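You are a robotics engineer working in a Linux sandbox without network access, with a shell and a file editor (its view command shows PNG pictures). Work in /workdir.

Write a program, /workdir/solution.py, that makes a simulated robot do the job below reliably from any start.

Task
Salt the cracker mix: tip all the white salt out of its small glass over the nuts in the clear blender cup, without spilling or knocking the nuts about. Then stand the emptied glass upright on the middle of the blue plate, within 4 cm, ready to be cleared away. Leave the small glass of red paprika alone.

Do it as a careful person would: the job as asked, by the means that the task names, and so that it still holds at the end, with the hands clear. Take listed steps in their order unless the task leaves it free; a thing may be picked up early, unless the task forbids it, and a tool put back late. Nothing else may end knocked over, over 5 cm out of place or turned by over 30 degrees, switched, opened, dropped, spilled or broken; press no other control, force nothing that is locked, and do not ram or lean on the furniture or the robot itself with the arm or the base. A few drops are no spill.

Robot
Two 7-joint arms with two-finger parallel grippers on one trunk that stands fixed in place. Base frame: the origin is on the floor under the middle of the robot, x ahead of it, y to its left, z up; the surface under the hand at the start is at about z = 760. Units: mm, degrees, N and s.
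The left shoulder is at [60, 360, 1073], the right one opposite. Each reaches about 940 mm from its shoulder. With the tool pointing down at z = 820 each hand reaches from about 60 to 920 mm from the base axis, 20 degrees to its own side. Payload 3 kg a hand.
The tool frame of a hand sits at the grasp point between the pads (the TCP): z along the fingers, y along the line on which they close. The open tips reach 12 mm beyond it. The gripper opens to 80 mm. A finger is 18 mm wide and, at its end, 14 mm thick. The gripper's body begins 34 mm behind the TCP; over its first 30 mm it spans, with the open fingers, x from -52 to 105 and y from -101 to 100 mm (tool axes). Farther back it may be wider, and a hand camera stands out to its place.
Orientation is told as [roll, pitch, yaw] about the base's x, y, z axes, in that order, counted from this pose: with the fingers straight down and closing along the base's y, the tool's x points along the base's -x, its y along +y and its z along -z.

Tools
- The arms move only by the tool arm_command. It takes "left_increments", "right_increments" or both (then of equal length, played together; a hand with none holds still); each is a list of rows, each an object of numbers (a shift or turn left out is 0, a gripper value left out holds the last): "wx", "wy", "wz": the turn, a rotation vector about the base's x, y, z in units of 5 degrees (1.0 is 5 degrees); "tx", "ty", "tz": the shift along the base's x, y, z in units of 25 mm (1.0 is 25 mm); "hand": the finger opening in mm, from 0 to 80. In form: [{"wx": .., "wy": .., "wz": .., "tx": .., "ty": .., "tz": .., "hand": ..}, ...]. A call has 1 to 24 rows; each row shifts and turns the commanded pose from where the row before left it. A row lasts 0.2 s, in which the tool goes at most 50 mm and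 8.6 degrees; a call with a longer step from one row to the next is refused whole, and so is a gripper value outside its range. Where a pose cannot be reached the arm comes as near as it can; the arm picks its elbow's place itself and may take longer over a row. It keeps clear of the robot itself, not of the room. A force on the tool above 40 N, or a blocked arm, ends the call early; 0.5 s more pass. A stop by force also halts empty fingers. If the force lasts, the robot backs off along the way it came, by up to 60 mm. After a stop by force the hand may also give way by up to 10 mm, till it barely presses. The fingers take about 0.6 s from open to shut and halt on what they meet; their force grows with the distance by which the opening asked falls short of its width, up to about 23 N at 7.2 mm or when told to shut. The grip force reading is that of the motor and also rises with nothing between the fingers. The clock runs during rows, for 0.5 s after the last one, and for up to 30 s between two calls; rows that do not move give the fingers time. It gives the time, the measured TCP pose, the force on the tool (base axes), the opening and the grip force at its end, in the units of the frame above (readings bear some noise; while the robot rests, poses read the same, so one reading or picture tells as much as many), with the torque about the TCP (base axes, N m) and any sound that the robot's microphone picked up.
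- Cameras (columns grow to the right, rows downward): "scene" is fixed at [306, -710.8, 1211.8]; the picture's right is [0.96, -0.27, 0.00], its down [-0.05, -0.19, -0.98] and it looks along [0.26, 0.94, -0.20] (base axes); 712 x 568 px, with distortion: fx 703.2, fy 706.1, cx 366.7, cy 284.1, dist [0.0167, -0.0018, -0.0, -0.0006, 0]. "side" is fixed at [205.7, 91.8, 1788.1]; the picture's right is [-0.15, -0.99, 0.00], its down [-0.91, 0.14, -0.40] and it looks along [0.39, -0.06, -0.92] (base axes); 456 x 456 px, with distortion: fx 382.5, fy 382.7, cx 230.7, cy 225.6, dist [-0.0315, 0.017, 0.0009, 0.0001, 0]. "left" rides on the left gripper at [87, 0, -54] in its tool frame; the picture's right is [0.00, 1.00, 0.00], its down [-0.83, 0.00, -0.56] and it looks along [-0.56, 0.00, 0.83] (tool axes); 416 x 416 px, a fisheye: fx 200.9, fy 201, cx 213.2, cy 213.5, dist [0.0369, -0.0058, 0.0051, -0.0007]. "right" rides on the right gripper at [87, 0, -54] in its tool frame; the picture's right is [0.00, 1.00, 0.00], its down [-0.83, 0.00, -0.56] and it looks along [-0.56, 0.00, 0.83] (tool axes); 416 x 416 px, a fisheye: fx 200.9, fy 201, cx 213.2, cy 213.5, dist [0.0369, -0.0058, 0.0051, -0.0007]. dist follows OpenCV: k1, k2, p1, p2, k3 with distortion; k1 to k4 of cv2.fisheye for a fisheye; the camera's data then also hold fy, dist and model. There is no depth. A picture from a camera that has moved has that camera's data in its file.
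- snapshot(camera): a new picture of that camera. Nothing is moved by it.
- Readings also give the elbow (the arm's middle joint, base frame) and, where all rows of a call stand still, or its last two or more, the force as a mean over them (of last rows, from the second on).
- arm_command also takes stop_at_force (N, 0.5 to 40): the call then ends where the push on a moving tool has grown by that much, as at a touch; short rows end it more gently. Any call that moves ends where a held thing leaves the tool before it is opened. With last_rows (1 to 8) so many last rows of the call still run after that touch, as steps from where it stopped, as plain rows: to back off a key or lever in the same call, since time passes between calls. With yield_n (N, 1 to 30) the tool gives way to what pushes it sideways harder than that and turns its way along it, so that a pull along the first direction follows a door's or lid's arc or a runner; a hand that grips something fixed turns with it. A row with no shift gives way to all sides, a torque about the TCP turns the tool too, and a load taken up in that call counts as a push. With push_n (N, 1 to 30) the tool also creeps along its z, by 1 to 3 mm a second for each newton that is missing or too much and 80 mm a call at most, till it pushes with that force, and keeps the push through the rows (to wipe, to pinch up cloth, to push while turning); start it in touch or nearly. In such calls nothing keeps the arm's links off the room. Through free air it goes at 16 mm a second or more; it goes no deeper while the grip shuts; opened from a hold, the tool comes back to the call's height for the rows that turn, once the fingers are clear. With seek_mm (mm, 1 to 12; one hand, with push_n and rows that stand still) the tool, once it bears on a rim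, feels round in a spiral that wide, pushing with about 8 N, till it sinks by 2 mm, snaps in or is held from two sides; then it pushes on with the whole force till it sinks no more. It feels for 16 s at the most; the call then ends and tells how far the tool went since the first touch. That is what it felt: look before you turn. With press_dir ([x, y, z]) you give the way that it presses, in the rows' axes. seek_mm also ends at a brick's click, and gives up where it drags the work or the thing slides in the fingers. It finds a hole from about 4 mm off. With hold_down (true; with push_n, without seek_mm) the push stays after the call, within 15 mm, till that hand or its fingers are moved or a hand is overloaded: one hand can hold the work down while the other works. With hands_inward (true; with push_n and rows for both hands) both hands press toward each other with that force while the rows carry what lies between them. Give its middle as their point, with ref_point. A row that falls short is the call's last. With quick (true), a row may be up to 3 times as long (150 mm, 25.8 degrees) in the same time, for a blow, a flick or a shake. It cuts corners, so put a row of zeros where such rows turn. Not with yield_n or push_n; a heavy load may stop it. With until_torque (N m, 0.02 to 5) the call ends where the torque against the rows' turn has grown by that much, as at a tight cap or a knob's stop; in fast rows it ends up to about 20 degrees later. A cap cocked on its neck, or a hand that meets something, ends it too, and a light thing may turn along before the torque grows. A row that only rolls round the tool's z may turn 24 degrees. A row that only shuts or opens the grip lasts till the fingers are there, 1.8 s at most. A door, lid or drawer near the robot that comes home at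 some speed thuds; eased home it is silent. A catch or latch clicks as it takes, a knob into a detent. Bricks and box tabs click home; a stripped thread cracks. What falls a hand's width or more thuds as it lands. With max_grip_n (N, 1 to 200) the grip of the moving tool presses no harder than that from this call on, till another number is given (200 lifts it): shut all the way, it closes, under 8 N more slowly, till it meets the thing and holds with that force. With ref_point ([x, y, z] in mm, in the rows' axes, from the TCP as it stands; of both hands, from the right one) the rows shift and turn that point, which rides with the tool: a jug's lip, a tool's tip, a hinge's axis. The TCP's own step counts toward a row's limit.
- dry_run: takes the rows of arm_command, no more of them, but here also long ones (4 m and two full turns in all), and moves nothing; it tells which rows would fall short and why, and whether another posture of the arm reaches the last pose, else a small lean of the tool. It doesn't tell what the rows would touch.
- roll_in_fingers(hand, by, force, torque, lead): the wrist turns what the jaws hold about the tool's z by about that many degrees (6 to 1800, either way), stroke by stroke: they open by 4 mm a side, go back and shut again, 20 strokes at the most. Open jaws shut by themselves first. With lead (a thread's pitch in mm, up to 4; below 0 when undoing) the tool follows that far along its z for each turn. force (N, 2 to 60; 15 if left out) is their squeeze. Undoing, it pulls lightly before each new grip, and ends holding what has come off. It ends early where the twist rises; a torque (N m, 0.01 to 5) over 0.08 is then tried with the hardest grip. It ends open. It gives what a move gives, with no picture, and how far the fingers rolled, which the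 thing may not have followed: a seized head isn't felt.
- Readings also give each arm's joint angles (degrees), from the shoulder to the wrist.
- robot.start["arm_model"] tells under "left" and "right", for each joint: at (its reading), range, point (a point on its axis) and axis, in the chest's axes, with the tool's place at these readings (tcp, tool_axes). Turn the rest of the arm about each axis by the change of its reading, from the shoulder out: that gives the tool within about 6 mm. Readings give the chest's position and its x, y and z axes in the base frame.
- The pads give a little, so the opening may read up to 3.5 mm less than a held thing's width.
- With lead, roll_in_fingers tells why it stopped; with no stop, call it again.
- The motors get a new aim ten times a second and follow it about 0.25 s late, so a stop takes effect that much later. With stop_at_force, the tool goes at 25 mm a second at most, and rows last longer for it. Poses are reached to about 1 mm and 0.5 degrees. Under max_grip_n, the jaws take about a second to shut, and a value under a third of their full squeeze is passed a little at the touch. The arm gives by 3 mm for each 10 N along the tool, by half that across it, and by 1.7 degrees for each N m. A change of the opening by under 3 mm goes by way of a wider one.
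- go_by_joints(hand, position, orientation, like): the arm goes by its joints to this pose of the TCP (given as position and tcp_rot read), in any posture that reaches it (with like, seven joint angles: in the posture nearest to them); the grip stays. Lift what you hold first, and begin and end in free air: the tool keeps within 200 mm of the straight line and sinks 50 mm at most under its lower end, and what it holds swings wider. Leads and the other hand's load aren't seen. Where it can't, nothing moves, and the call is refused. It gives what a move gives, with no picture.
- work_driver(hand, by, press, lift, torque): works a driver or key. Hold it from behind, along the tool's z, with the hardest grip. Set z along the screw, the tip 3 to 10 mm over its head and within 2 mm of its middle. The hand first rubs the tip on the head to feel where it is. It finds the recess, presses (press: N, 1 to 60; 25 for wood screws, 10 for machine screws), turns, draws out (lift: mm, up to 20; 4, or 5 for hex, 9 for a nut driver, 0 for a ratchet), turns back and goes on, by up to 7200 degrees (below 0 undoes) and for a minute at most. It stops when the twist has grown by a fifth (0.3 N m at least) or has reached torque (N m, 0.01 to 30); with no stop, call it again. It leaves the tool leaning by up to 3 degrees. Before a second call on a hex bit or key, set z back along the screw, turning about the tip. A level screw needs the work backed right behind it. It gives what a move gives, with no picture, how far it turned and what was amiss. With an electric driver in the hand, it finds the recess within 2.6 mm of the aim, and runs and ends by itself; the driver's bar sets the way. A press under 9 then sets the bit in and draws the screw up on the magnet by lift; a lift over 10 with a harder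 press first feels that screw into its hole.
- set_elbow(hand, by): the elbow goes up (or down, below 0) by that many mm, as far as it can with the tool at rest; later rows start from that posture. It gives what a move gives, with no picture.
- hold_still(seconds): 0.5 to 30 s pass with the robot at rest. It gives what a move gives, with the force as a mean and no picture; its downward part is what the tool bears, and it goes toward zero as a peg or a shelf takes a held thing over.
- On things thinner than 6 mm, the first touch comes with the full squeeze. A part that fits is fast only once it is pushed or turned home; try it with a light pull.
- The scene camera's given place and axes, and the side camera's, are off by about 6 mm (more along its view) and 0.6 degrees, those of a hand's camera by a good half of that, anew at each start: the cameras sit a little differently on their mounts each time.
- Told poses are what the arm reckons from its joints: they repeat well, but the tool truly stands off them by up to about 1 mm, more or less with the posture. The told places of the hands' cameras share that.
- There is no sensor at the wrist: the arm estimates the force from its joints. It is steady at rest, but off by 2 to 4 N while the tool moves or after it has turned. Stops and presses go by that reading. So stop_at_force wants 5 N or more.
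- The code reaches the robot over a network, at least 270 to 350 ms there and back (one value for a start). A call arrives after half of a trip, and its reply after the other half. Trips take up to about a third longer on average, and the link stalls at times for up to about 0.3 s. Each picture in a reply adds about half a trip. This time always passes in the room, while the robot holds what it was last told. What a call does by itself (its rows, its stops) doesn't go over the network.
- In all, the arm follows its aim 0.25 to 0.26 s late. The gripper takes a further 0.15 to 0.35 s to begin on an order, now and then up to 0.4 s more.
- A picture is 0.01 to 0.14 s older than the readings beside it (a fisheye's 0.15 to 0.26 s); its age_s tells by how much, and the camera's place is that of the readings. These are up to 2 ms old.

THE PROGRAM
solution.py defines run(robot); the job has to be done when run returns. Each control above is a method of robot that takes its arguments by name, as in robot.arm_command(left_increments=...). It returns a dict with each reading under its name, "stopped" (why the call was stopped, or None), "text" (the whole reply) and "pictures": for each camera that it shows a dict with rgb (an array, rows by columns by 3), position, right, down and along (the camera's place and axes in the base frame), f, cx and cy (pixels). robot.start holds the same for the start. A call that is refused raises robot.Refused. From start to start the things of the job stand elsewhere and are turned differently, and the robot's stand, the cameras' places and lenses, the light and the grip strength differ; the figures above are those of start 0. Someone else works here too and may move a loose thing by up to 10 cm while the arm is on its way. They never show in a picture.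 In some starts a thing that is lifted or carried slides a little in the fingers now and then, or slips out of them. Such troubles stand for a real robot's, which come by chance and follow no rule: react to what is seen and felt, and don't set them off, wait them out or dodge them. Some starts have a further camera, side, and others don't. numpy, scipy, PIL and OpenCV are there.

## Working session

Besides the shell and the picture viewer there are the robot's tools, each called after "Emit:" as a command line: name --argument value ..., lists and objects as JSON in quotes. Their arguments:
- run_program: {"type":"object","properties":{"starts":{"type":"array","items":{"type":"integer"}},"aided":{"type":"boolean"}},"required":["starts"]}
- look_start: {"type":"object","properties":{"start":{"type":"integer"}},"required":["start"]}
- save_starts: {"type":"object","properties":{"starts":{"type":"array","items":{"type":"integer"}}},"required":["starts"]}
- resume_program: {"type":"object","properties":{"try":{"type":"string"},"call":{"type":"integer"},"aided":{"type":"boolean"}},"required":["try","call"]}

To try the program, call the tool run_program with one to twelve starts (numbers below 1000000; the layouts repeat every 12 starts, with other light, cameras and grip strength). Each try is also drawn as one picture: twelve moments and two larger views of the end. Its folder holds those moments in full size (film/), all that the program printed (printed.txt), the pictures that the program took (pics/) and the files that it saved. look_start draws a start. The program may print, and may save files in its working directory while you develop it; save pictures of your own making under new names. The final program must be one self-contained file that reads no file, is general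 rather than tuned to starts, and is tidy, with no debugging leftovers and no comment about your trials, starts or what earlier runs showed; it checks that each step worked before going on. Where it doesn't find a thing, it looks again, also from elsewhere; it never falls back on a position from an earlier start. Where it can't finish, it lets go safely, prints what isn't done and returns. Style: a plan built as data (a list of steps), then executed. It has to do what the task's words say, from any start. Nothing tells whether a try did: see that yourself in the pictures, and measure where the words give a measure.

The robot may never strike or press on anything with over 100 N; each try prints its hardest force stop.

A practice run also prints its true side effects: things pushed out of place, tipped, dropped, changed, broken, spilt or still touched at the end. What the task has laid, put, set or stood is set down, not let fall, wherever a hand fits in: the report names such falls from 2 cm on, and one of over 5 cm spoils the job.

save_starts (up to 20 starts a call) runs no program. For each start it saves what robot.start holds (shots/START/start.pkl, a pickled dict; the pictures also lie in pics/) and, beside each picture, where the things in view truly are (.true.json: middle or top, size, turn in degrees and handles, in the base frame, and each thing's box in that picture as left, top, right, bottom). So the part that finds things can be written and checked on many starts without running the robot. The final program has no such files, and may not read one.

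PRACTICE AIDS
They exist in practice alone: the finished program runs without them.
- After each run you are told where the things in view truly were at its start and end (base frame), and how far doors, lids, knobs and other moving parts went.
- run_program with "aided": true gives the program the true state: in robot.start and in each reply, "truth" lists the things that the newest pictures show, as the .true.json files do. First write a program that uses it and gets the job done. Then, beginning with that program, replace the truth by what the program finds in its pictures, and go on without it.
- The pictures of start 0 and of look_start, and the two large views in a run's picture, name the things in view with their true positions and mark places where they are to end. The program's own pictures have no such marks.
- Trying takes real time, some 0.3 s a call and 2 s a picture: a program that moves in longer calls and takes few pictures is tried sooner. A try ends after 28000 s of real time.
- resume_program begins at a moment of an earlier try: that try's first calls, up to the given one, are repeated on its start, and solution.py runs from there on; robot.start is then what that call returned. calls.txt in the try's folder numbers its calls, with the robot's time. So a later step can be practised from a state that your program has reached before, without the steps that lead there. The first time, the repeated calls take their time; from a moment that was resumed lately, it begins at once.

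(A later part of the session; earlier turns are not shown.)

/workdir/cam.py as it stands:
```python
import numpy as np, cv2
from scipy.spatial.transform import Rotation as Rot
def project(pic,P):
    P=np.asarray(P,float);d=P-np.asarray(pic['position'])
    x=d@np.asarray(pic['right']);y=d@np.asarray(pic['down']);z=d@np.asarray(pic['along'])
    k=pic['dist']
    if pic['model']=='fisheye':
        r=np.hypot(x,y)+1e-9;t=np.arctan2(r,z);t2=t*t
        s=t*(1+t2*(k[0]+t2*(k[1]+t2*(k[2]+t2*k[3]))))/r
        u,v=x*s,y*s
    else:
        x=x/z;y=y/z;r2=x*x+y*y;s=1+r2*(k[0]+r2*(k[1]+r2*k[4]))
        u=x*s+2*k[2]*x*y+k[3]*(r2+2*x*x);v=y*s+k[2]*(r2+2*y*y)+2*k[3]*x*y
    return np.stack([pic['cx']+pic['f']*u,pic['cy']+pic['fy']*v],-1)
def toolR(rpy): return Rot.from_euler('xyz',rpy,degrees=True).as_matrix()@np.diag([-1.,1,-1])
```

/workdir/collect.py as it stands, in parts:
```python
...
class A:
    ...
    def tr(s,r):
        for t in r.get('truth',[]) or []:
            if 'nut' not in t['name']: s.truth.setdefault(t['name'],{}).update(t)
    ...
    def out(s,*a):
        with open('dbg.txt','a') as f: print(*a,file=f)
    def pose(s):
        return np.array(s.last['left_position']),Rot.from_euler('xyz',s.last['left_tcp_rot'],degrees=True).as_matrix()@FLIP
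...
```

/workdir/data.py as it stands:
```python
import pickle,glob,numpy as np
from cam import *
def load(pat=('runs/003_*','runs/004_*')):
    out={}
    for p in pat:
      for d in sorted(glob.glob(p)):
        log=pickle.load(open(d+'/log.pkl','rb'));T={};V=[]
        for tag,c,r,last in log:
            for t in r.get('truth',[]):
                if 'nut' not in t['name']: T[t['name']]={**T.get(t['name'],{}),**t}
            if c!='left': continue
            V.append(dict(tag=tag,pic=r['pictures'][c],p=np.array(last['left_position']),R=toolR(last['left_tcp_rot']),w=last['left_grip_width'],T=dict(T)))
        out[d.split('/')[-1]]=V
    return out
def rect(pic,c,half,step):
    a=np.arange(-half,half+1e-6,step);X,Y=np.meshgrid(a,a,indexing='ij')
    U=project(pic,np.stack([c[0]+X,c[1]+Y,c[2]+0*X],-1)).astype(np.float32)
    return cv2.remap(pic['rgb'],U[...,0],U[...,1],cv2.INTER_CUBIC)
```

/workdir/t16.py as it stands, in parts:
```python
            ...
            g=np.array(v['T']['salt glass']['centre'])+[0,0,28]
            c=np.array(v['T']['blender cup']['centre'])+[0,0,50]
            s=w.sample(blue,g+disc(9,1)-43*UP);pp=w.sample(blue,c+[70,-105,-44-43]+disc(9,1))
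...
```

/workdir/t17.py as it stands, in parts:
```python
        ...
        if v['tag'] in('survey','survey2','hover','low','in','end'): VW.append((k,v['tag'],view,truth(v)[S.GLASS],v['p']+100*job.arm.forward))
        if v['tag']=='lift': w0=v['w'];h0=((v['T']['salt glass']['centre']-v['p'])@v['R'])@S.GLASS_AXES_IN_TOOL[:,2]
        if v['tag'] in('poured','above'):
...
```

```bash
cd /workdir && cat > draft.py <<'E'
"""Tip the salt over the nuts in the blender cup, then stand its glass on the blue plate.

The left arm does the job, guided by its own hand camera. Units are mm, degrees and N.
"""
from dataclasses import dataclass
from functools import lru_cache, partial
from itertools import cycle
from typing import Callable

import cv2
import numpy as np
from scipy import ndimage
from scipy.spatial.transform import Rotation

# ---------------------------------------------------------------------------------------------
# Sizes and settings
# ---------------------------------------------------------------------------------------------

UP = np.array([0.0, 0.0, 1.0])
TABLE, BOARD, PLATE_WELL = 760.0, 788.0, 766.0  # heights of the surfaces that things stand on


@dataclass(frozen=True)
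class Thing:
    """A round thing, recognised by its rim. Its place is the middle of that rim."""
    name: str
    radius: float
    height: float
    supports: tuple  # what it may stand on
    channel: str  # the image in which the rim stands out
    thin: bool  # the rim shows as a thin line rather than as a step
    blur: float
    contrast: float
    least_fit: float


GLASS = Thing("salt glass", 20.0, 56.0, (BOARD, TABLE, PLATE_WELL), "grey", False, 1.0, 0.3, 0.42)
CUP = Thing("blender cup", 47.5, 100.0, (BOARD, TABLE), "grey", True, 1.2, 0.15, 0.33)
PLATE = Thing("blue plate", 99.0, 20.0, (TABLE,), "blue", False, 2.5, 0.3, 0.35)
GLASS_FOOT_RADIUS, SALT_DEPTH = 15.5, 43.0
GLASS_TAPER = 0.22  # change of the grip's width for each mm that the glass slides along its axis
CUP_OUTER_RADIUS, CUP_TAPER, NUT_DEPTH = 53.0, 0.12, 16.0
PLATE_TOLERANCE = 30.0

SHOULDER = np.array([60.0, 360.0, 1073.0])
ARM_SPAN, WRIST_LENGTH, WRIST_OFFSET = 719.0, 207.0, 88.0
TOOL_AT_ZERO = np.diag([-1.0, 1.0, -1.0])
SIDE_GRIP_POSTURE = [25, 25, -5, 105, 75, 25, 85]

GRIP_PITCH = 24.0  # of the fingers, below the level
GRIP_BELOW_RIM, GRIP_SHORT_OF_AXIS = 14.0, 1.5
OPENING = 58.0
HELD_WIDTHS = (20.0, 46.0)
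CARRY_HEIGHT, LOOKOUT_HEIGHT = 965.0, 1040.0
TOUCH_FORCE, BUMP_FORCE = 6.0, 15.0
MAX_ROUNDS = 8

# Headings are given as a turn inward from the bearing of the target, seen from the shoulder.
POUR_TURN_IN, PLACE_TURNS_IN = 16.0, (45.0, 30.0, 60.0, 15.0)

# A search looks at a part of the table from these lookouts: distance, turn inward and pitch.
FAR_TABLE, NEAR_TABLE = np.array([800.0, 0.0, BOARD]), np.array([540.0, 100.0, TABLE])
LOOKOUTS = [(90, 25, 50), (170, 45, 42), (170, 0, 42), (20, 30, 45)]
SEARCH_RADIUS, NEARBY = 340.0, 130.0

# The pour rolls the hand about its fingers: pitch, roll, and the lip's height over the cup's rim.
TILT = [(30, 25, 68), (35, 70, 40)]
BRINK = [(35, 90, 32), (35, 105, 28)]
TIP = [(35, 120, 25), (33, 135, 22), (29, 150, 20), (24, 158, 20)]
RETURN = [(29, 150, 24), (35, 120, 30), (35, 90, 36), (35, 70, 44), (30, 25, 72)]
LIP_SHORT_OF_MIDDLE = 8.0


class Setback(Exception):
    """A step did not come out as it should."""


def require(condition, complaint):
    if not condition:
        raise Setback(complaint)


# ---------------------------------------------------------------------------------------------
# Geometry
# ---------------------------------------------------------------------------------------------

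def grid(*axes):
    return np.stack(np.meshgrid(*axes, indexing="ij"), -1).reshape(-1, len(axes))


def circle(radius, count=24):
    turn = np.linspace(0, 2 * np.pi, count, endpoint=False)
    return radius * np.c_[np.cos(turn), np.sin(turn), np.zeros(count)]


def disc(radius):
    span = np.linspace(-radius, radius, 25)
    points = grid(span, span, [0.0])
    return points[np.linalg.norm(points, axis=1) <= radius]


def tumbler(top_radius, foot_radius, height):
    """The rim and the foot of an upright vessel, from the middle of its rim."""
    return np.vstack([circle(top_radius), circle(foot_radius) - height * UP])


def box_surface(low, high):
    points = grid(*[np.linspace(a, b, int((b - a) / 6) + 2) for a, b in zip(low, high)])
    return points[((points == low) | (points == high)).any(1)]


def at_height(point, height):
    return np.array([point[0], point[1], height], float)


def direction(heading):
    return np.array([np.cos(np.radians(heading)), np.sin(np.radians(heading)), 0.0])


def bearing(point):
    return np.degrees(np.arctan2(point[1] - SHOULDER[1], point[0] - SHOULDER[0]))


def aim(heading, pitch, roll=0.0):
    """Tool axes with the fingers along a heading, pitched down, the camera on top, then rolled."""
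    sin, cos = np.sin(np.radians(pitch)), np.cos(np.radians(pitch))
    x, z = direction(heading) * sin + UP * cos, direction(heading) * cos - UP * sin
    return np.c_[x, np.cross(z, x), z] @ Rotation.from_euler("z", roll, degrees=True).as_matrix()


def hand_parts(opening):
    """Points on the gripper's body and fingers, part by part, in the tool frame."""
    half = opening / 2
    finger = [box_surface((-9, half, -10), (9, half + 14, 12)),
              box_surface((-10, half + 5, -36), (10, half + 26, -10))]
    return [box_surface((-22, -102, -105), (22, 102, -34)), *finger, *[part * [1, -1, 1] for part in finger]]


HAND = np.vstack([*hand_parts(OPENING),
                  box_surface((-52, -21, -84), (-22, 21, -43)),  # the housing under the body
                  box_surface((76, -14, -82), (110, 14, -46))])  # the camera
HELD_AXES = aim(0, GRIP_PITCH).T  # forward, left and up of a held glass, in the tool frame
HELD_UP = HELD_AXES[:, 2]


def reach_margin(position, axes):
    """How far the arm is from being fully stretched at this pose."""
    offset = position - SHOULDER
    along = offset @ axes[:, 2]
    return ARM_SPAN - np.hypot(along - WRIST_LENGTH, np.sqrt(offset @ offset - along ** 2) - WRIST_OFFSET)


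@dataclass(frozen=True)
class Grasp:
    """A way to take the glass from the side."""
    glass: np.ndarray
    heading: float

    def poses(self, *stations):
        forward = direction(self.heading)
        grip = self.glass - GRIP_BELOW_RIM * UP - GRIP_SHORT_OF_AXIS * forward
        positions = {"hover": grip - 20 * forward + 105 * UP, "low": grip - 35 * forward + 8 * UP, "grip": grip,
                     "free": grip + 12 * UP, "lifted": at_height(grip - 15 * forward, CARRY_HEIGHT - 10)}
        return [(positions[station], aim(self.heading, GRIP_PITCH)) for station in stations]

    def clearance(self, cup):
        """The least gap between the hand and the cup, on the way in and out."""
        path = self.poses("hover", "low", "grip", "free", "lifted")
        positions = np.vstack([np.linspace(a[0], b[0], 7) for a, b in zip(path, path[1:])])
        x, y, above = (positions[:, None] + HAND @ path[0][1].T - cup).T
        outside = np.hypot(x, y) - CUP_OUTER_RADIUS - CUP_TAPER * np.minimum(above, 0)
        return np.hypot(np.maximum(outside, 0), np.maximum(above, 0)).min()


def choose_grasp(glass, cup):
    """The grasp that best keeps the hand off the cup and the arm within its reach."""
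    options = []
    for turn_in in range(0, 80, 2):
        grasp = Grasp(glass, bearing(glass) - turn_in)
        margin, clearance = reach_margin(*grasp.poses("grip")[0]), grasp.clearance(cup)
        if margin >= 3 and clearance >= 4:
            options.append((min(clearance, 22) + 0.5 * min(margin, 12) - 0.05 * abs(turn_in - 35), grasp))
    require(options, "the hand cannot get at the glass without touching the cup")
    return max(options, key=lambda option: option[0])[1]


def waiting_pose(target, distance, heading):
    """The pose that holds the glass upright at the carrying height, short of a target."""
    return at_height(target - distance * direction(heading), CARRY_HEIGHT), aim(heading, GRIP_PITCH)


def pouring_pose(cup, rim_in_tool, pitch, roll, lip_height):
    """The pose that holds the lowest point of the glass's rim over the middle of the cup."""
    axes = aim(bearing(cup) - POUR_TURN_IN, pitch, roll)
    mouth = axes @ HELD_UP
    spread = np.hypot(mouth[0], mouth[1])
    flow = at_height(mouth, 0) / spread
    lip = axes @ rim_in_tool + GLASS.radius * (flow * mouth[2] - UP * spread)
    return cup + lip_height * UP - LIP_SHORT_OF_MIDDLE * flow - lip, axes


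def standing_pose(spot, heading, rim_in_tool):
    """The pose that stands the glass on a spot; the hand leans if it would else touch down first."""
    foot = rim_in_tool - GLASS.height * HELD_UP
    foot_edge = foot + circle(GLASS_FOOT_RADIUS) @ HELD_AXES.T
    for lean in range(15):
        axes = aim(heading, GRIP_PITCH + lean)
        lowest = (foot_edge @ axes[2]).min()
        if (HAND @ axes[2]).min() - lowest >= 6:
            break
    return spot - at_height(axes @ foot, lowest), axes


# ---------------------------------------------------------------------------------------------
# Vision
# ---------------------------------------------------------------------------------------------

MOUNT_ERRORS = grid(*[np.arange(-14.0, 14.5)] * 3)
ARCS = 12


@lru_cache(maxsize=None)
def rim_filters(thing):
    """For each arc of a rim: a filter that responds to it, and one that averages over it."""
    reach = int(thing.radius / thing.blur) + 5
    span = np.arange(-reach, reach + 1) * thing.blur
    around = span[:, None] + 1j * span
    across = (np.abs(around) - thing.radius) / thing.blur
    filters = []
    for turn in np.linspace(0, 2 * np.pi, ARCS, endpoint=False):
        along = np.angle(around * np.exp(-1j * turn)) * ARCS / 3
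        mean = np.exp(-0.5 * (along ** 2 + across ** 2))
        mean /= mean.sum()
        response = mean * (1 - across ** 2 if thing.thin else across)
        response -= mean * response.sum()
        filters.append((2 * response / np.abs(response).sum(), mean))
    return reach, filters


class View:
    """A picture of the hand camera, with the tool's pose at which it was taken."""

    def __init__(self, picture, position, axes):
        self.picture, self.position, self.axes = picture, position, axes
        self.origin = np.array(picture["position"], float)
        self.camera_axes = np.array([picture["right"], picture["down"], picture["along"]], float)
        rgb = picture["rgb"].astype(np.float32) + 8
        rows, columns = np.indices(rgb.shape[:2])
        in_lens = np.hypot(columns - picture["cx"], rows - picture["cy"]) < 1.1 * picture["f"]
        self.images = {"grey": np.log(rgb @ np.float32([0.5, 0.4, 0.1])),
                       "blue": np.log(rgb[..., 2] / rgb[..., 0]),
                       "red": np.log(rgb[..., 0] / rgb[..., 1]),
                       "free": in_lens.astype(np.float32)}

    def from_tool(self, points):
        return self.position + points @ self.axes.T

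    def project(self, points):
        x, y, z = np.moveaxis((points - self.origin) @ self.camera_axes.T, -1, 0)
        off_axis = np.hypot(x, y) + 1e-9
        angle = np.arctan2(off_axis, z)
        bend = np.polyval([*self.picture["dist"][3::-1], 1], np.minimum(angle, 1.5) ** 2)
        scale = angle * bend / off_axis
        return np.stack([self.picture["cx"] + self.picture["f"] * x * scale,
                         self.picture["cy"] + self.picture["fy"] * y * scale], -1)

    def read(self, name, pixels):
        table = pixels.reshape(-1, pixels.shape[-2], 2).astype(np.float32)
        return cv2.remap(self.images[name], table, None, cv2.INTER_LINEAR).reshape(pixels.shape[:-1])

    def sample(self, name, points):
        return self.read(name, self.project(points))

    def unhidden(self, points):
        return points[self.sample("free", points) > 0.5]

    def hide(self, points):
        hull = cv2.convexHull(np.round(self.project(points)).astype(np.int32))
        cv2.fillConvexPoly(self.images["free"], hull, 0)
        cv2.polylines(self.images["free"], [hull], True, 0, 5)

    def mount_scores(self, opening):
        """For each possible error of the camera's mount: how well the dark pads fit their outlines."""
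        total = 0
        for side in (1, -1):
            inner, outer = side * (opening / 2 - 0.3), side * (opening / 2 + 9)
            outline = np.array([(8.7, inner, 10.5), (-8.7, inner, 10.5), (-8.7, inner, -7),
                                (-8.7, outer, -7), (8.7, outer, -7), (8.7, outer, 10.5)])
            corners = self.project(self.from_tool(outline - MOUNT_ERRORS[:, None]))
            edges = np.roll(corners, -1, 1) - corners
            outward = edges[..., ::-1] * [1, -1] / np.linalg.norm(edges, axis=-1, keepdims=True)
            spokes = corners - corners.mean(1, keepdims=True)
            outward *= 1.5 * np.sign((spokes * outward).sum(-1, keepdims=True))
            for share in np.linspace(0.15, 0.85, 6):
                spots = corners + share * edges
                step = self.read("grey", spots + outward) - self.read("grey", spots - outward)
                total = total + np.tanh(step / 0.5).sum(1)
        return total

    def calibrate(self, mount_error):
        """Put the camera where it truly sits, and take the gripper's white body as colourless."""
        self.origin = self.origin + self.axes @ mount_error
        white = self.from_tool(grid([22.0], np.linspace(-15, 15, 9), np.linspace(-48, -42, 3)))
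        for name in ("blue", "red"):
            self.images[name] -= np.median(self.sample(name, white))

    def rims(self, thing, middle, radius):
        """The best fits of a thing's rim in the level plane about a middle, as (fit, place)."""
        reach, filters = rim_filters(thing)
        cells = int(radius / thing.blur) + reach
        span = np.arange(-cells, cells + 1) * thing.blur
        points = middle + grid(span, span, [0.0]).reshape(len(span), len(span), 3)
        pixels = self.project(points)
        image, free = self.read(thing.channel, pixels), self.read("free", pixels)
        total = seen = 0
        for response, mean in filters:
            visible = cv2.filter2D(free, -1, mean) > 0.95
            total = total + visible * np.tanh(np.abs(cv2.filter2D(image, -1, response)) / thing.contrast)
            seen = seen + visible
        inner = (slice(reach, -reach),) * 2
        fits, points = (total / np.maximum(seen, 0.6 * ARCS))[inner], points[inner]
        peaks = (fits == ndimage.maximum_filter(fits, 11)) & (fits > thing.least_fit)
        best = np.argsort(-fits[peaks])[:20]
        return list(zip(fits[peaks][best], points[peaks][best]))

    def find(self, thing, looks_right, middle, radius, reluctance):
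        """The place of a rim that fits and whose inside looks right, or None.

        At another height than the middle's, a rim has to fit better by the reluctance.
        """
        heights = [support + thing.height for support in thing.supports]
        expected = min(heights, key=lambda height: abs(height - middle[2]))
        found = [(fit - reluctance * (height != expected), place) for height in heights
                 for fit, place in self.rims(thing, at_height(middle, height), radius) if looks_right(self, place)]
        return max(found, key=lambda one: one[0])[1] if found else None


def glass_bottom(view, rim):
    """The points on the bottom of an upright glass that the camera sees through its mouth."""
    bottom = rim - SALT_DEPTH * UP + disc(11)
    rays = view.origin - bottom
    in_mouth = np.linalg.norm(bottom + rays * SALT_DEPTH / rays[:, 2:] - rim, axis=1) < GLASS.radius - 2
    return bottom[in_mouth]


def colourless_share(view, points):
    return np.mean((np.abs(view.sample("blue", points)) < 0.16) & (np.abs(view.sample("red", points)) < 0.1))


def holds_salt(view, rim):
    bottom, around = glass_bottom(view, rim), view.unhidden(rim + circle(32))
    return (len(bottom) >= 10 and len(around) >= 4 and colourless_share(view, bottom) > 0.75
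            and np.mean(view.sample("blue", around) < -0.25) > 0.7)


def holds_no_spice(view, rim):
    bottom = glass_bottom(view, rim)
    return (len(bottom) >= 10 and colourless_share(view, bottom) < 0.4
            and np.mean(view.sample("red", bottom) > 0.35) < 0.25)


def holds_nuts(view, rim):
    top = view.unhidden(rim - NUT_DEPTH * UP + disc(36))
    if len(top) < 100:
        return False
    grey = view.sample("grey", top)
    lumpiness = np.mean([np.median(np.abs(grey - view.sample("grey", top + shift))) for shift in circle(6, 6)])
    return lumpiness > 0.15 and -0.42 < np.median(view.sample("blue", top)) < -0.12


def is_blue(view, rim):
    inside = view.unhidden(rim + disc(0.9 * PLATE.radius))
    return len(inside) > 50 and np.mean(view.sample("blue", inside) > 0.25) > 0.7


# ---------------------------------------------------------------------------------------------
# The arm
# ---------------------------------------------------------------------------------------------

class Arm:
    """The left arm with its gripper and camera."""

    def __init__(self, robot):
        self.robot, self.reading = robot, robot.start
        self.mount_scores = 0

    @property
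    def position(self):
        return np.array(self.reading["left_position"], float)

    @property
    def axes(self):
        return Rotation.from_euler("xyz", self.reading["left_tcp_rot"], degrees=True).as_matrix() @ TOOL_AT_ZERO

    @property
    def heading(self):
        return np.degrees(np.arctan2(self.axes[1, 2], self.axes[0, 2]))

    @property
    def roll(self):
        return np.degrees(np.arctan2(-self.axes[2, 1], self.axes[2, 0]))

    @property
    def opening(self):
        return self.reading["left_grip_width"]

    @property
    def holding(self):
        return HELD_WIDTHS[0] < self.opening < HELD_WIDTHS[1]

    def rows(self, poses, mm, degrees):
        position, axes, rows = self.position, self.axes, []
        for next_position, next_axes in poses:
            shift = next_position - position
            turn = Rotation.from_matrix(next_axes @ axes.T).as_rotvec(degrees=True)
            count = int(max(np.linalg.norm(shift) / mm, np.linalg.norm(turn) / degrees)) + 1
            step = np.r_[shift / 25, turn / 5] / count
            rows += [dict(zip(("tx", "ty", "tz", "wx", "wy", "wz"), step.tolist()))] * count
            position, axes = next_position, next_axes
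        return rows

    def can_reach(self, poses):
        return "every row is in reach" in self.robot.dry_run(left_increments=self.rows(poses, 1000, 180))["text"]

    def play(self, poses, mm, degrees, **options):
        """Move through poses, by so much a row; gives the reason if the arm was stopped on the way."""
        rows = self.rows(poses, mm, degrees)
        for first in range(0, len(rows), 24):
            self.reading = self.robot.arm_command(left_increments=rows[first:first + 24], **options)
            if self.reading["stopped"]:
                return self.reading["stopped"]
        return None

    def move(self, poses, mm=30, degrees=7, **options):
        stopped = self.play(poses, mm, degrees, **options)
        require(not stopped, stopped)
        position, axes = poses[-1]
        turn = np.degrees(Rotation.from_matrix(axes @ self.axes.T).magnitude())
        require(np.linalg.norm(position - self.position) < 8 and turn < 5, "the arm fell short of its pose")

    def swing_to(self, position, axes):
        """Go by the joints, into the posture from which the side grip and the pour can be done."""
        angles = Rotation.from_matrix(axes @ TOOL_AT_ZERO).as_euler("xyz", degrees=True)
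        self.reading = self.robot.go_by_joints(hand="left", position=position.tolist(),
                                               orientation=angles.tolist(), like=SIDE_GRIP_POSTURE)

    def rise(self):
        if self.position[2] < CARRY_HEIGHT - 20:
            self.move([(at_height(self.position - 25 * direction(self.heading), CARRY_HEIGHT), self.axes)], mm=20)

    def set_fingers(self, opening):
        self.reading = self.robot.arm_command(left_increments=[{"hand": opening}])

    def wait(self, seconds):
        self.reading = self.robot.hold_still(seconds=seconds)

    def look(self, picture=None):
        """A calibrated view with the hand masked out; each sight of the open pads refines the calibration."""
        view = View(picture or self.robot.snapshot(camera="left")["pictures"]["left"], self.position, self.axes)
        if self.opening > HELD_WIDTHS[1]:
            self.mount_scores = self.mount_scores + view.mount_scores(self.opening)
        view.calibrate(MOUNT_ERRORS[np.argmax(self.mount_scores)])
        for part in hand_parts(self.opening):
            view.hide(view.from_tool(part))
        return view


# ---------------------------------------------------------------------------------------------
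# The job: what is known, what is done, and how it is checked
# ---------------------------------------------------------------------------------------------

class Job:
    def __init__(self, robot):
        self.arm = Arm(robot)
        self.places = {}
        self.search_about = {GLASS: FAR_TABLE + GLASS.height * UP, CUP: FAR_TABLE + CUP.height * UP,
                             PLATE: NEAR_TABLE + PLATE.height * UP}
        self.lookouts = cycle(LOOKOUTS)
        self.grasp = self.rim_at_grip = self.width_at_grip = self.place_heading = None
        self.tilted = self.emptied = False

    @property
    def rim_in_tool(self):
        """Where the held glass is; as it tapers, the grip's width tells how far it has slid."""
        slide = (self.width_at_grip - self.arm.opening) / GLASS_TAPER if self.arm.holding else 0
        return self.rim_at_grip + slide * HELD_UP

    # Seeing

    def look(self):
        view = self.arm.look()
        if self.arm.holding:
            outline = tumbler(GLASS.radius + 2, GLASS_FOOT_RADIUS, GLASS.height)
            view.hide(view.from_tool(self.rim_in_tool + outline @ HELD_AXES.T))
        return view

    def spot(self, view, thing, middle, radius, reluctance=0.3):
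        """Note where a view shows a thing; tells whether it does."""
        if thing is GLASS and CUP in self.places:
            view.hide(self.places[CUP] + tumbler(CUP.radius, CUP.radius - CUP_TAPER * CUP.height, CUP.height))
        cues = {GLASS: holds_no_spice if self.emptied else holds_salt, CUP: holds_nuts, PLATE: is_blue}
        place = view.find(thing, cues[thing], middle, radius, reluctance)
        if place is not None:
            self.places[thing] = self.search_about[thing] = place
        return place is not None

    def search(self, things):
        """Look from one lookout after another till the places of these things are known."""
        for _ in LOOKOUTS:
            missing = [thing for thing in things if thing not in self.places]
            if not missing:
                return
            target = self.search_about[missing[-1]]
            distance, turn_in, pitch = next(self.lookouts)
            heading = bearing(target) - turn_in
            position = at_height(target - distance * direction(heading), LOOKOUT_HEIGHT)
            if self.arm.holding:
                self.arm.move([(position, aim(heading, GRIP_PITCH))])
            else:
                self.arm.swing_to(position, aim(heading, pitch))
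            view = self.look()
            for thing in missing:
                # Once it is empty, only its whereabouts set the salt glass apart for sure.
                radius = NEARBY if thing is GLASS and self.emptied else SEARCH_RADIUS
                self.spot(view, thing, self.search_about[thing], radius)

    def confirm(self, view, thing, tolerance, reluctance=0.3):
        """Make sure that a thing is still where it was, and note its place anew."""
        before = self.places.pop(thing)
        require(self.spot(view, thing, before, NEARBY, reluctance), f"the {thing.name} is not where it was")
        require(np.linalg.norm(self.places[thing] - before) < tolerance, f"the {thing.name} has moved")

    # Taking the glass

    def glance_at_plate(self):
        picture = self.arm.robot.start["pictures"]["left"]
        self.spot(self.arm.look(picture), PLATE, self.search_about[PLATE], 1.5 * SEARCH_RADIUS)

    def hover(self):
        self.grasp = choose_grasp(self.places[GLASS], self.places[CUP])
        self.arm.set_fingers(OPENING)
        self.arm.move(self.grasp.poses("hover"), mm=35)

    def lower(self):
        self.grasp = choose_grasp(self.places[GLASS], self.places[CUP])
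        self.arm.move(self.grasp.poses("hover", "low"), mm=15, stop_at_force=BUMP_FORCE)

    def enclose(self):
        self.grasp = Grasp(self.places[GLASS], self.grasp.heading)
        self.arm.move(self.grasp.poses("grip"), mm=8, stop_at_force=BUMP_FORCE)

    def grip(self):
        self.arm.set_fingers(0)
        self.width_at_grip = self.arm.opening
        self.rim_at_grip = (self.places.pop(GLASS) - self.arm.position) @ self.arm.axes * [1, 0, 1]

    def lift(self):
        self.arm.move(self.grasp.poses("free", "lifted"), mm=14)

    # Pouring

    def beside_cup(self):
        return waiting_pose(self.places[CUP], 105, bearing(self.places[CUP]) - POUR_TURN_IN)

    def pouring_poses(self, stations):
        return [pouring_pose(self.places[CUP], self.rim_in_tool, *station) for station in stations]

    def carry_to_cup(self):
        self.arm.move([self.beside_cup()], mm=25)

    def tilt(self):
        self.tilted = True
        self.arm.move(self.pouring_poses(TILT), mm=20)

    def tip(self):
        self.arm.move(self.pouring_poses(BRINK), degrees=6)
        self.arm.move(self.pouring_poses(TIP), degrees=2.8)
        self.arm.wait(1.0)
        self.emptied = True

    def turn_upright(self):
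        self.arm.move([*self.pouring_poses(RETURN), self.beside_cup()])
        self.tilted = False

    # Standing the glass on the plate

    def over_plate(self, height):
        spot = at_height(self.places[PLATE], PLATE_WELL + height)
        return standing_pose(spot, self.place_heading, self.rim_in_tool)

    def carry_to_plate(self):
        for turn_in in PLACE_TURNS_IN:
            self.place_heading = bearing(self.places[PLATE]) - turn_in
            before_plate = waiting_pose(self.places[PLATE], 130, self.place_heading)
            if self.arm.can_reach([before_plate, self.over_plate(45), self.over_plate(0)]):
                self.arm.move([before_plate], mm=35)
                return
        raise Setback("the plate is out of reach")

    def lower_over_plate(self):
        self.arm.move([self.over_plate(45)], mm=25)

    def stand_on(self, spot, heading):
        """Lower the glass till the spot is felt to bear it."""
        position, axes = standing_pose(spot, heading, self.rim_in_tool)
        self.arm.move([(position + 14 * UP, axes)], mm=8, stop_at_force=BUMP_FORCE)
        touched = self.arm.play([(position - 12 * UP, axes)], 1.2, 2, stop_at_force=TOUCH_FORCE)
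        require(touched, "the glass was not felt to touch down")

    def set_down(self):
        self.stand_on(at_height(self.places[PLATE], PLATE_WELL), self.place_heading)

    def let_go(self):
        self.search_about[GLASS] = self.arm.position + self.arm.axes @ self.rim_in_tool
        self.arm.set_fingers(OPENING + 10)
        self.arm.rise()

    # Checks

    def check_known(self, things):
        for thing in things:
            require(thing in self.places, f"the {thing.name} was not found")

    def check_hover(self):
        view = self.look()
        self.spot(view, CUP, self.places[CUP], NEARBY)
        self.confirm(view, GLASS, 20)

    def check_glass(self, reluctance=0.3):
        self.confirm(self.look(), GLASS, 7, reluctance)

    def check_held(self):
        require(self.arm.holding, "the glass is not in the fingers")

    def check_target(self, thing):
        self.check_held()
        self.confirm(self.look(), thing, 25)

    def check_empty(self):
        self.check_held()
        view = self.look()
        self.emptied = colourless_share(view, view.from_tool(self.rim_in_tool) - SALT_DEPTH * UP + disc(9)) < 0.25
        require(self.emptied, "there is salt left in the glass")

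    def check_standing(self):
        view = self.look()
        self.confirm(view, PLATE, NEARBY)
        require(self.spot(view, GLASS, self.search_about[GLASS], 40), "the glass is not seen standing")
        off_middle = np.linalg.norm((self.places[GLASS] - self.places[PLATE])[:2])
        require(off_middle < PLATE_TOLERANCE, "the glass is not on the middle of the plate")

    # Getting out of trouble

    def get_clear(self):
        """Bring the hand upright to the carrying height, open unless it holds the glass."""
        if self.arm.opening <= HELD_WIDTHS[0]:
            self.let_go()
        if self.tilted:
            high, heading = at_height(self.arm.position, CARRY_HEIGHT + 35), self.arm.heading
            turn = [self.arm.axes, aim(heading, 35, self.arm.roll / 2), aim(heading, GRIP_PITCH)]
            self.arm.move([(high, axes) for axes in turn])
            self.tilted = False
        self.arm.rise()

    def put_back(self):
        """Stand a glass that is still held where it was taken from, and withdraw."""
        if self.arm.holding:
            self.arm.move(self.grasp.poses("lifted"))
            self.stand_on(self.grasp.glass - GLASS.height * UP, self.grasp.heading)
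            self.let_go()


# ---------------------------------------------------------------------------------------------
# The plan and its execution
# ---------------------------------------------------------------------------------------------

@dataclass(frozen=True)
class Step:
    stage: str
    goal: str
    act: Callable
    check: Callable


def finding(stage, *things):
    goal = "find the " + " and the ".join(thing.name for thing in things)
    return Step(stage, goal, partial(Job.search, things=things), partial(Job.check_known, things=things))


TAKE, POUR, PLACE = "take the salt glass", "tip the salt over the nuts", "stand the glass on the plate"

PLAN = [
    finding(TAKE, CUP, GLASS),
    Step(TAKE, "hover over the glass", Job.hover, Job.check_hover),
    Step(TAKE, "lower the hand beside the glass", Job.lower, partial(Job.check_glass, reluctance=0.03)),
    Step(TAKE, "put the fingers round the glass", Job.enclose, Job.check_glass),
    Step(TAKE, "grip the glass", Job.grip, Job.check_held),
    Step(TAKE, "lift the glass", Job.lift, Job.check_held),
    finding(POUR, CUP),
    Step(POUR, "carry the glass to the cup", Job.carry_to_cup, partial(Job.check_target, thing=CUP)),
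    Step(POUR, "tilt the glass over the cup", Job.tilt, partial(Job.check_target, thing=CUP)),
    Step(POUR, "tip the salt out", Job.tip, Job.check_held),
    Step(POUR, "turn the glass upright", Job.turn_upright, Job.check_empty),
    finding(PLACE, PLATE),
    Step(PLACE, "carry the glass to the plate", Job.carry_to_plate, partial(Job.check_target, thing=PLATE)),
    Step(PLACE, "lower the glass over the plate", Job.lower_over_plate, partial(Job.check_target, thing=PLATE)),
    Step(PLACE, "set the glass down", Job.set_down, Job.check_held),
    Step(PLACE, "let go and withdraw", Job.let_go, Job.check_standing),
]


def steps_left(job):
    due = {TAKE: not job.arm.holding, POUR: not job.emptied, PLACE: True}
    return [step for step in PLAN if due[step.stage]]


def attempt(job, goal, *actions):
    """Do the actions in turn; tells whether all went well, and prints why if not."""
    try:
        for action in actions:
            action(job)
    except (Setback, job.arm.robot.Refused) as trouble:
        print(f"Setback at '{goal}': {trouble}")
        return False
    return True


def run(robot):
    job = Job(robot)
    job.glance_at_plate()
    for _ in range(MAX_ROUNDS):
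        if all(attempt(job, step.goal, step.act, step.check) for step in steps_left(job)):
            print("Done: the salt is on the nuts, and its glass stands on the middle of the plate.")
            return
        attempt(job, "get clear", Job.get_clear)
    attempt(job, "put the glass back", Job.put_back)
    print("Not done:", " and ".join([PLACE] if job.emptied else [POUR, PLACE]))
E
cat > off.py <<'E'
# offline check of the vision on logged pictures
import sys,time,pickle,numpy as np
from data import load
import draft as S
from scipy.spatial.transform import Rotation as Rot
np.set_printoptions(precision=1,suppress=True,linewidth=220)
class Fake:
    start=None
    def snapshot(s,camera): return {'pictures':{'left':s.pic}}
def views(V):
    F=Fake();job=S.Job(F);job.rim_at_grip=S.HELD_AXES@[2,0,14];job.width_at_grip=38.9
    for v in V:
        job.arm.reading={'left_position':v['p'],'left_tcp_rot':Rot.from_matrix(v['R']@S.TOOL_AT_ZERO).as_euler('xyz',degrees=True),'left_grip_width':v['w']}
        F.pic=v['pic']
        yield job,v,job.look()
def truth(v):
    T=v['T'];o={}
    if 'salt glass' in T:o[S.GLASS]=np.array(T['salt glass']['centre'])+[0,0,28]
    if 'blender cup' in T:o[S.CUP]=np.array(T['blender cup']['centre'])+[3,0,50]
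    if 'side plate' in T and 'top' in T['side plate']:o[S.PLATE]=np.array(T['side plate']['top'])+[0,0,14]
    return o
if __name__=='__main__':
  D=load();E={}
  WHAT={'start':'P','survey':'CG','survey2':'CG','hover':'CG','low':'G','in':'G','near':'C','tilt':'C','plate':'P','above':'P','end':'PG'}
  TH={'G':S.GLASS,'C':S.CUP,'P':S.PLATE}
  for k,V in D.items():
    t0=time.time()
    for job,v,view in views(V):
        tag=v['tag'];tr=truth(v);job.emptied=tag=='end'
        for c in WHAT.get(tag,''):
            th=TH[c]
            if tag=='start': ok=job.spot(view,th,S.NEAR_TABLE,510)
            elif tag.startswith('survey'): ok=job.spot(view,th,S.FAR_TABLE+th.height*S.UP,340)
            else: ok=job.spot(view,th,tr[th],130,.03 if tag=='low' else .3)
            if th not in tr: print(k,tag,'no truth',job.places);continue
            e=job.places[th]-tr[th] if ok else np.full(3,np.nan)
            f=S.direction(job.arm.heading) if tag!='start' else np.array([1,0,0.])
            e=np.array([e@f,e@np.cross([0,0,1],f),e[2]])
            E.setdefault((tag,c),[]).append(e)
            if not np.linalg.norm(e)<(12 if c=='P' else 6): print('BAD',k,tag,c,e)
        if tag in('near','back'): E.setdefault((tag,'salt'),[]).append([100*S.colourless_share(view,view.from_tool(job.rim_in_tool)-43*S.UP+S.disc(9))])
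    print(k,S.MOUNT_ERRORS[np.argmax(job.arm.mount_scores)],'%.1fs'%(time.time()-t0))
  for k,e in E.items():
    e=np.array(e);print(k,'n',len(e),'miss',np.isnan(e[:,0]).sum(),'mean',np.nanmean(e,0),'std',np.nanstd(e,0),'min',np.nanmin(e,0),'max',np.nanmax(e,0))
E
time python3 off.py
```

```text
003_start11 [-4.  2.  3.] 6.4s
003_start2 [  3.   3. -10.] 6.3s
003_start4 [-4.  1.  1.] 6.3s
004_start24 [-1.  3. -1.] 9.6s
004_start25 [-4.  0.  4.] 9.5s
004_start26 [-2. -3.  3.] 9.3s
004_start27 [ 5. -1. -1.] 9.3s
004_start28 [-4. -2. -8.] 9.3s
004_start29 [ 1. -2.  0.] 9.4s
004_start30 [-5. -1.  5.] 9.2s
004_start31 [0. 0. 4.] 9.2s
004_start32 [-3. -2.  0.] 9.2s
004_start33 [ 2. -2. -4.] 9.4s
BAD 004_start34 survey2 C [ 6.2 -3.2  0. ]
004_start34 [ 2.  0. -1.] 9.2s
004_start35 [-9.  1.  7.] 9.0s
('start', 'P') n 15 miss 0 mean [-0.5  2.3  0. ] std [2.1 1.8 0. ] min [-3.  -0.5  0. ] max [5.  5.5 0. ]
('survey', 'C') n 15 miss 0 mean [ 1.3 -0.3  0. ] std [1.6 1.3 0. ] min [-1.3 -2.4  0. ] max [4.3 2.7 0. ]
('survey', 'G') n 15 miss 0 mean [-0.7  0.4  0. ] std [1.4 1.3 0. ] min [-3.7 -2.1  0. ] max [1.3 2.5 0. ]
('hover', 'C') n 15 miss 0 mean [ 1.  -0.3  0. ] std [1.4 1.2 0. ] min [-1.1 -3.5  0. ] max [3.5 1.6 0. ]
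('hover', 'G') n 15 miss 0 mean [-1.8  0.7  0. ] std [1.1 0.7 0. ] min [-3.6 -0.5  0. ] max [0.9 2.2 0. ]
('low', 'G') n 15 miss 0 mean [-1.6  0.4  0. ] std [1.2 0.8 0. ] min [-4.5 -1.   0. ] max [0.  1.8 0. ]
('in', 'G') n 15 miss 0 mean [-1.8  0.   0. ] std [0.8 1.  0. ] min [-3.1 -1.7  0. ] max [-0.4  2.6  0. ]
('near', 'C') n 15 miss 0 mean [ 0.9 -0.2  0. ] std [1.3 0.7 0. ] min [-1.7 -1.7  0. ] max [2.6 1.1 0. ]
('near', 'salt') n 15 miss 0 mean [100.] std [0.] min [100.] max [100.]
('tilt', 'C') n 15 miss 0 mean [ 0.9 -0.1  0. ] std [0.6 0.7 0. ] min [ 0.  -0.8  0. ] max [2.5 1.1 0. ]
('back', 'salt') n 3 miss 0 mean [5.2] std [1.6] min [2.9] max [6.8]
('plate', 'P') n 15 miss 0 mean [-0.7  0.2  0. ] std [3.1 2.3 0. ] min [-5.  -4.9  0. ] max [5.1 3.4 0. ]
('above', 'P') n 15 miss 0 mean [-0.8  0.8  0. ] std [1.8 1.1 0. ] min [-2.6 -0.1  0. ] max [3.3 3.2 0. ]
('end', 'P') n 15 miss 0 mean [-0.9  1.3  0. ] std [2.8 2.1 0. ] min [-5.  -2.5  0. ] max [3.7 7.  0. ]
('end', 'G') n 15 miss 0 mean [-2.5  0.3  0. ] std [0.7 0.6 0. ] min [-4.  -1.2  0. ] max [-1.   1.1  0. ]
('survey2', 'C') n 12 miss 0 mean [ 1.8 -0.2  0. ] std [1.6 1.6 0. ] min [ 0.1 -3.2  0. ] max [6.2 3.  0. ]
('survey2', 'G') n 12 miss 0 mean [-1.2  1.3  0. ] std [1.1 0.8 0. ] min [-3.6 -0.3  0. ] max [1.4 2.4 0. ]
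real	2m11.185s
user	2m8.490s
sys	0m3.099s
```

```bash
cd /workdir && sed -i 's/GRIP_BELOW_RIM, GRIP_SHORT_OF_AXIS = 14.0, 1.5/GRIP_BELOW_RIM, GRIP_SHORT_OF_AXIS = 14.0, 1.0/' draft.py && cat > wrap.py <<'E'


# ---- temporary logging ----
import pickle
_LOG=[];_attempt=attempt;_run=run;_look=Arm.look;_goal=['start']
def attempt(job,goal,*actions):
    _goal[0]=goal
    ok=_attempt(job,goal,*actions);r=job.arm.reading
    with open('dbg.txt','a') as f:
        print('%-32s'%goal,'ok ' if ok else 'BAD','t',r['clock'],r['left_position'],'q',np.round(r['left_joint angles']).astype(int).tolist(),'w',r['left_grip_width'],'F',r['left_wrist_force'],(r['stopped'] or '')[:18],
              {k.name[:5]:np.round(v).astype(int).tolist() for k,v in job.places.items()},[l for l in r['text'].split('\n') if not l.startswith(('left','right','chest','clock','stopped'))] or '',file=f)
    return ok
def _lk(self,picture=None):
    if picture is None:
        r=self.robot.snapshot(camera='left');picture=r['pictures']['left']
    else: r=self.robot.start
    _LOG.append((_goal[0],'left',r,self.reading))
    return _look(self,picture)
Arm.look=_lk
def run(robot):
    try: _run(robot)
    finally: pickle.dump(_LOG,open('log.pkl','wb'))
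E
cat draft.py wrap.py > solution.py && python3 -c "import solution"
```

```text
(no output)
```

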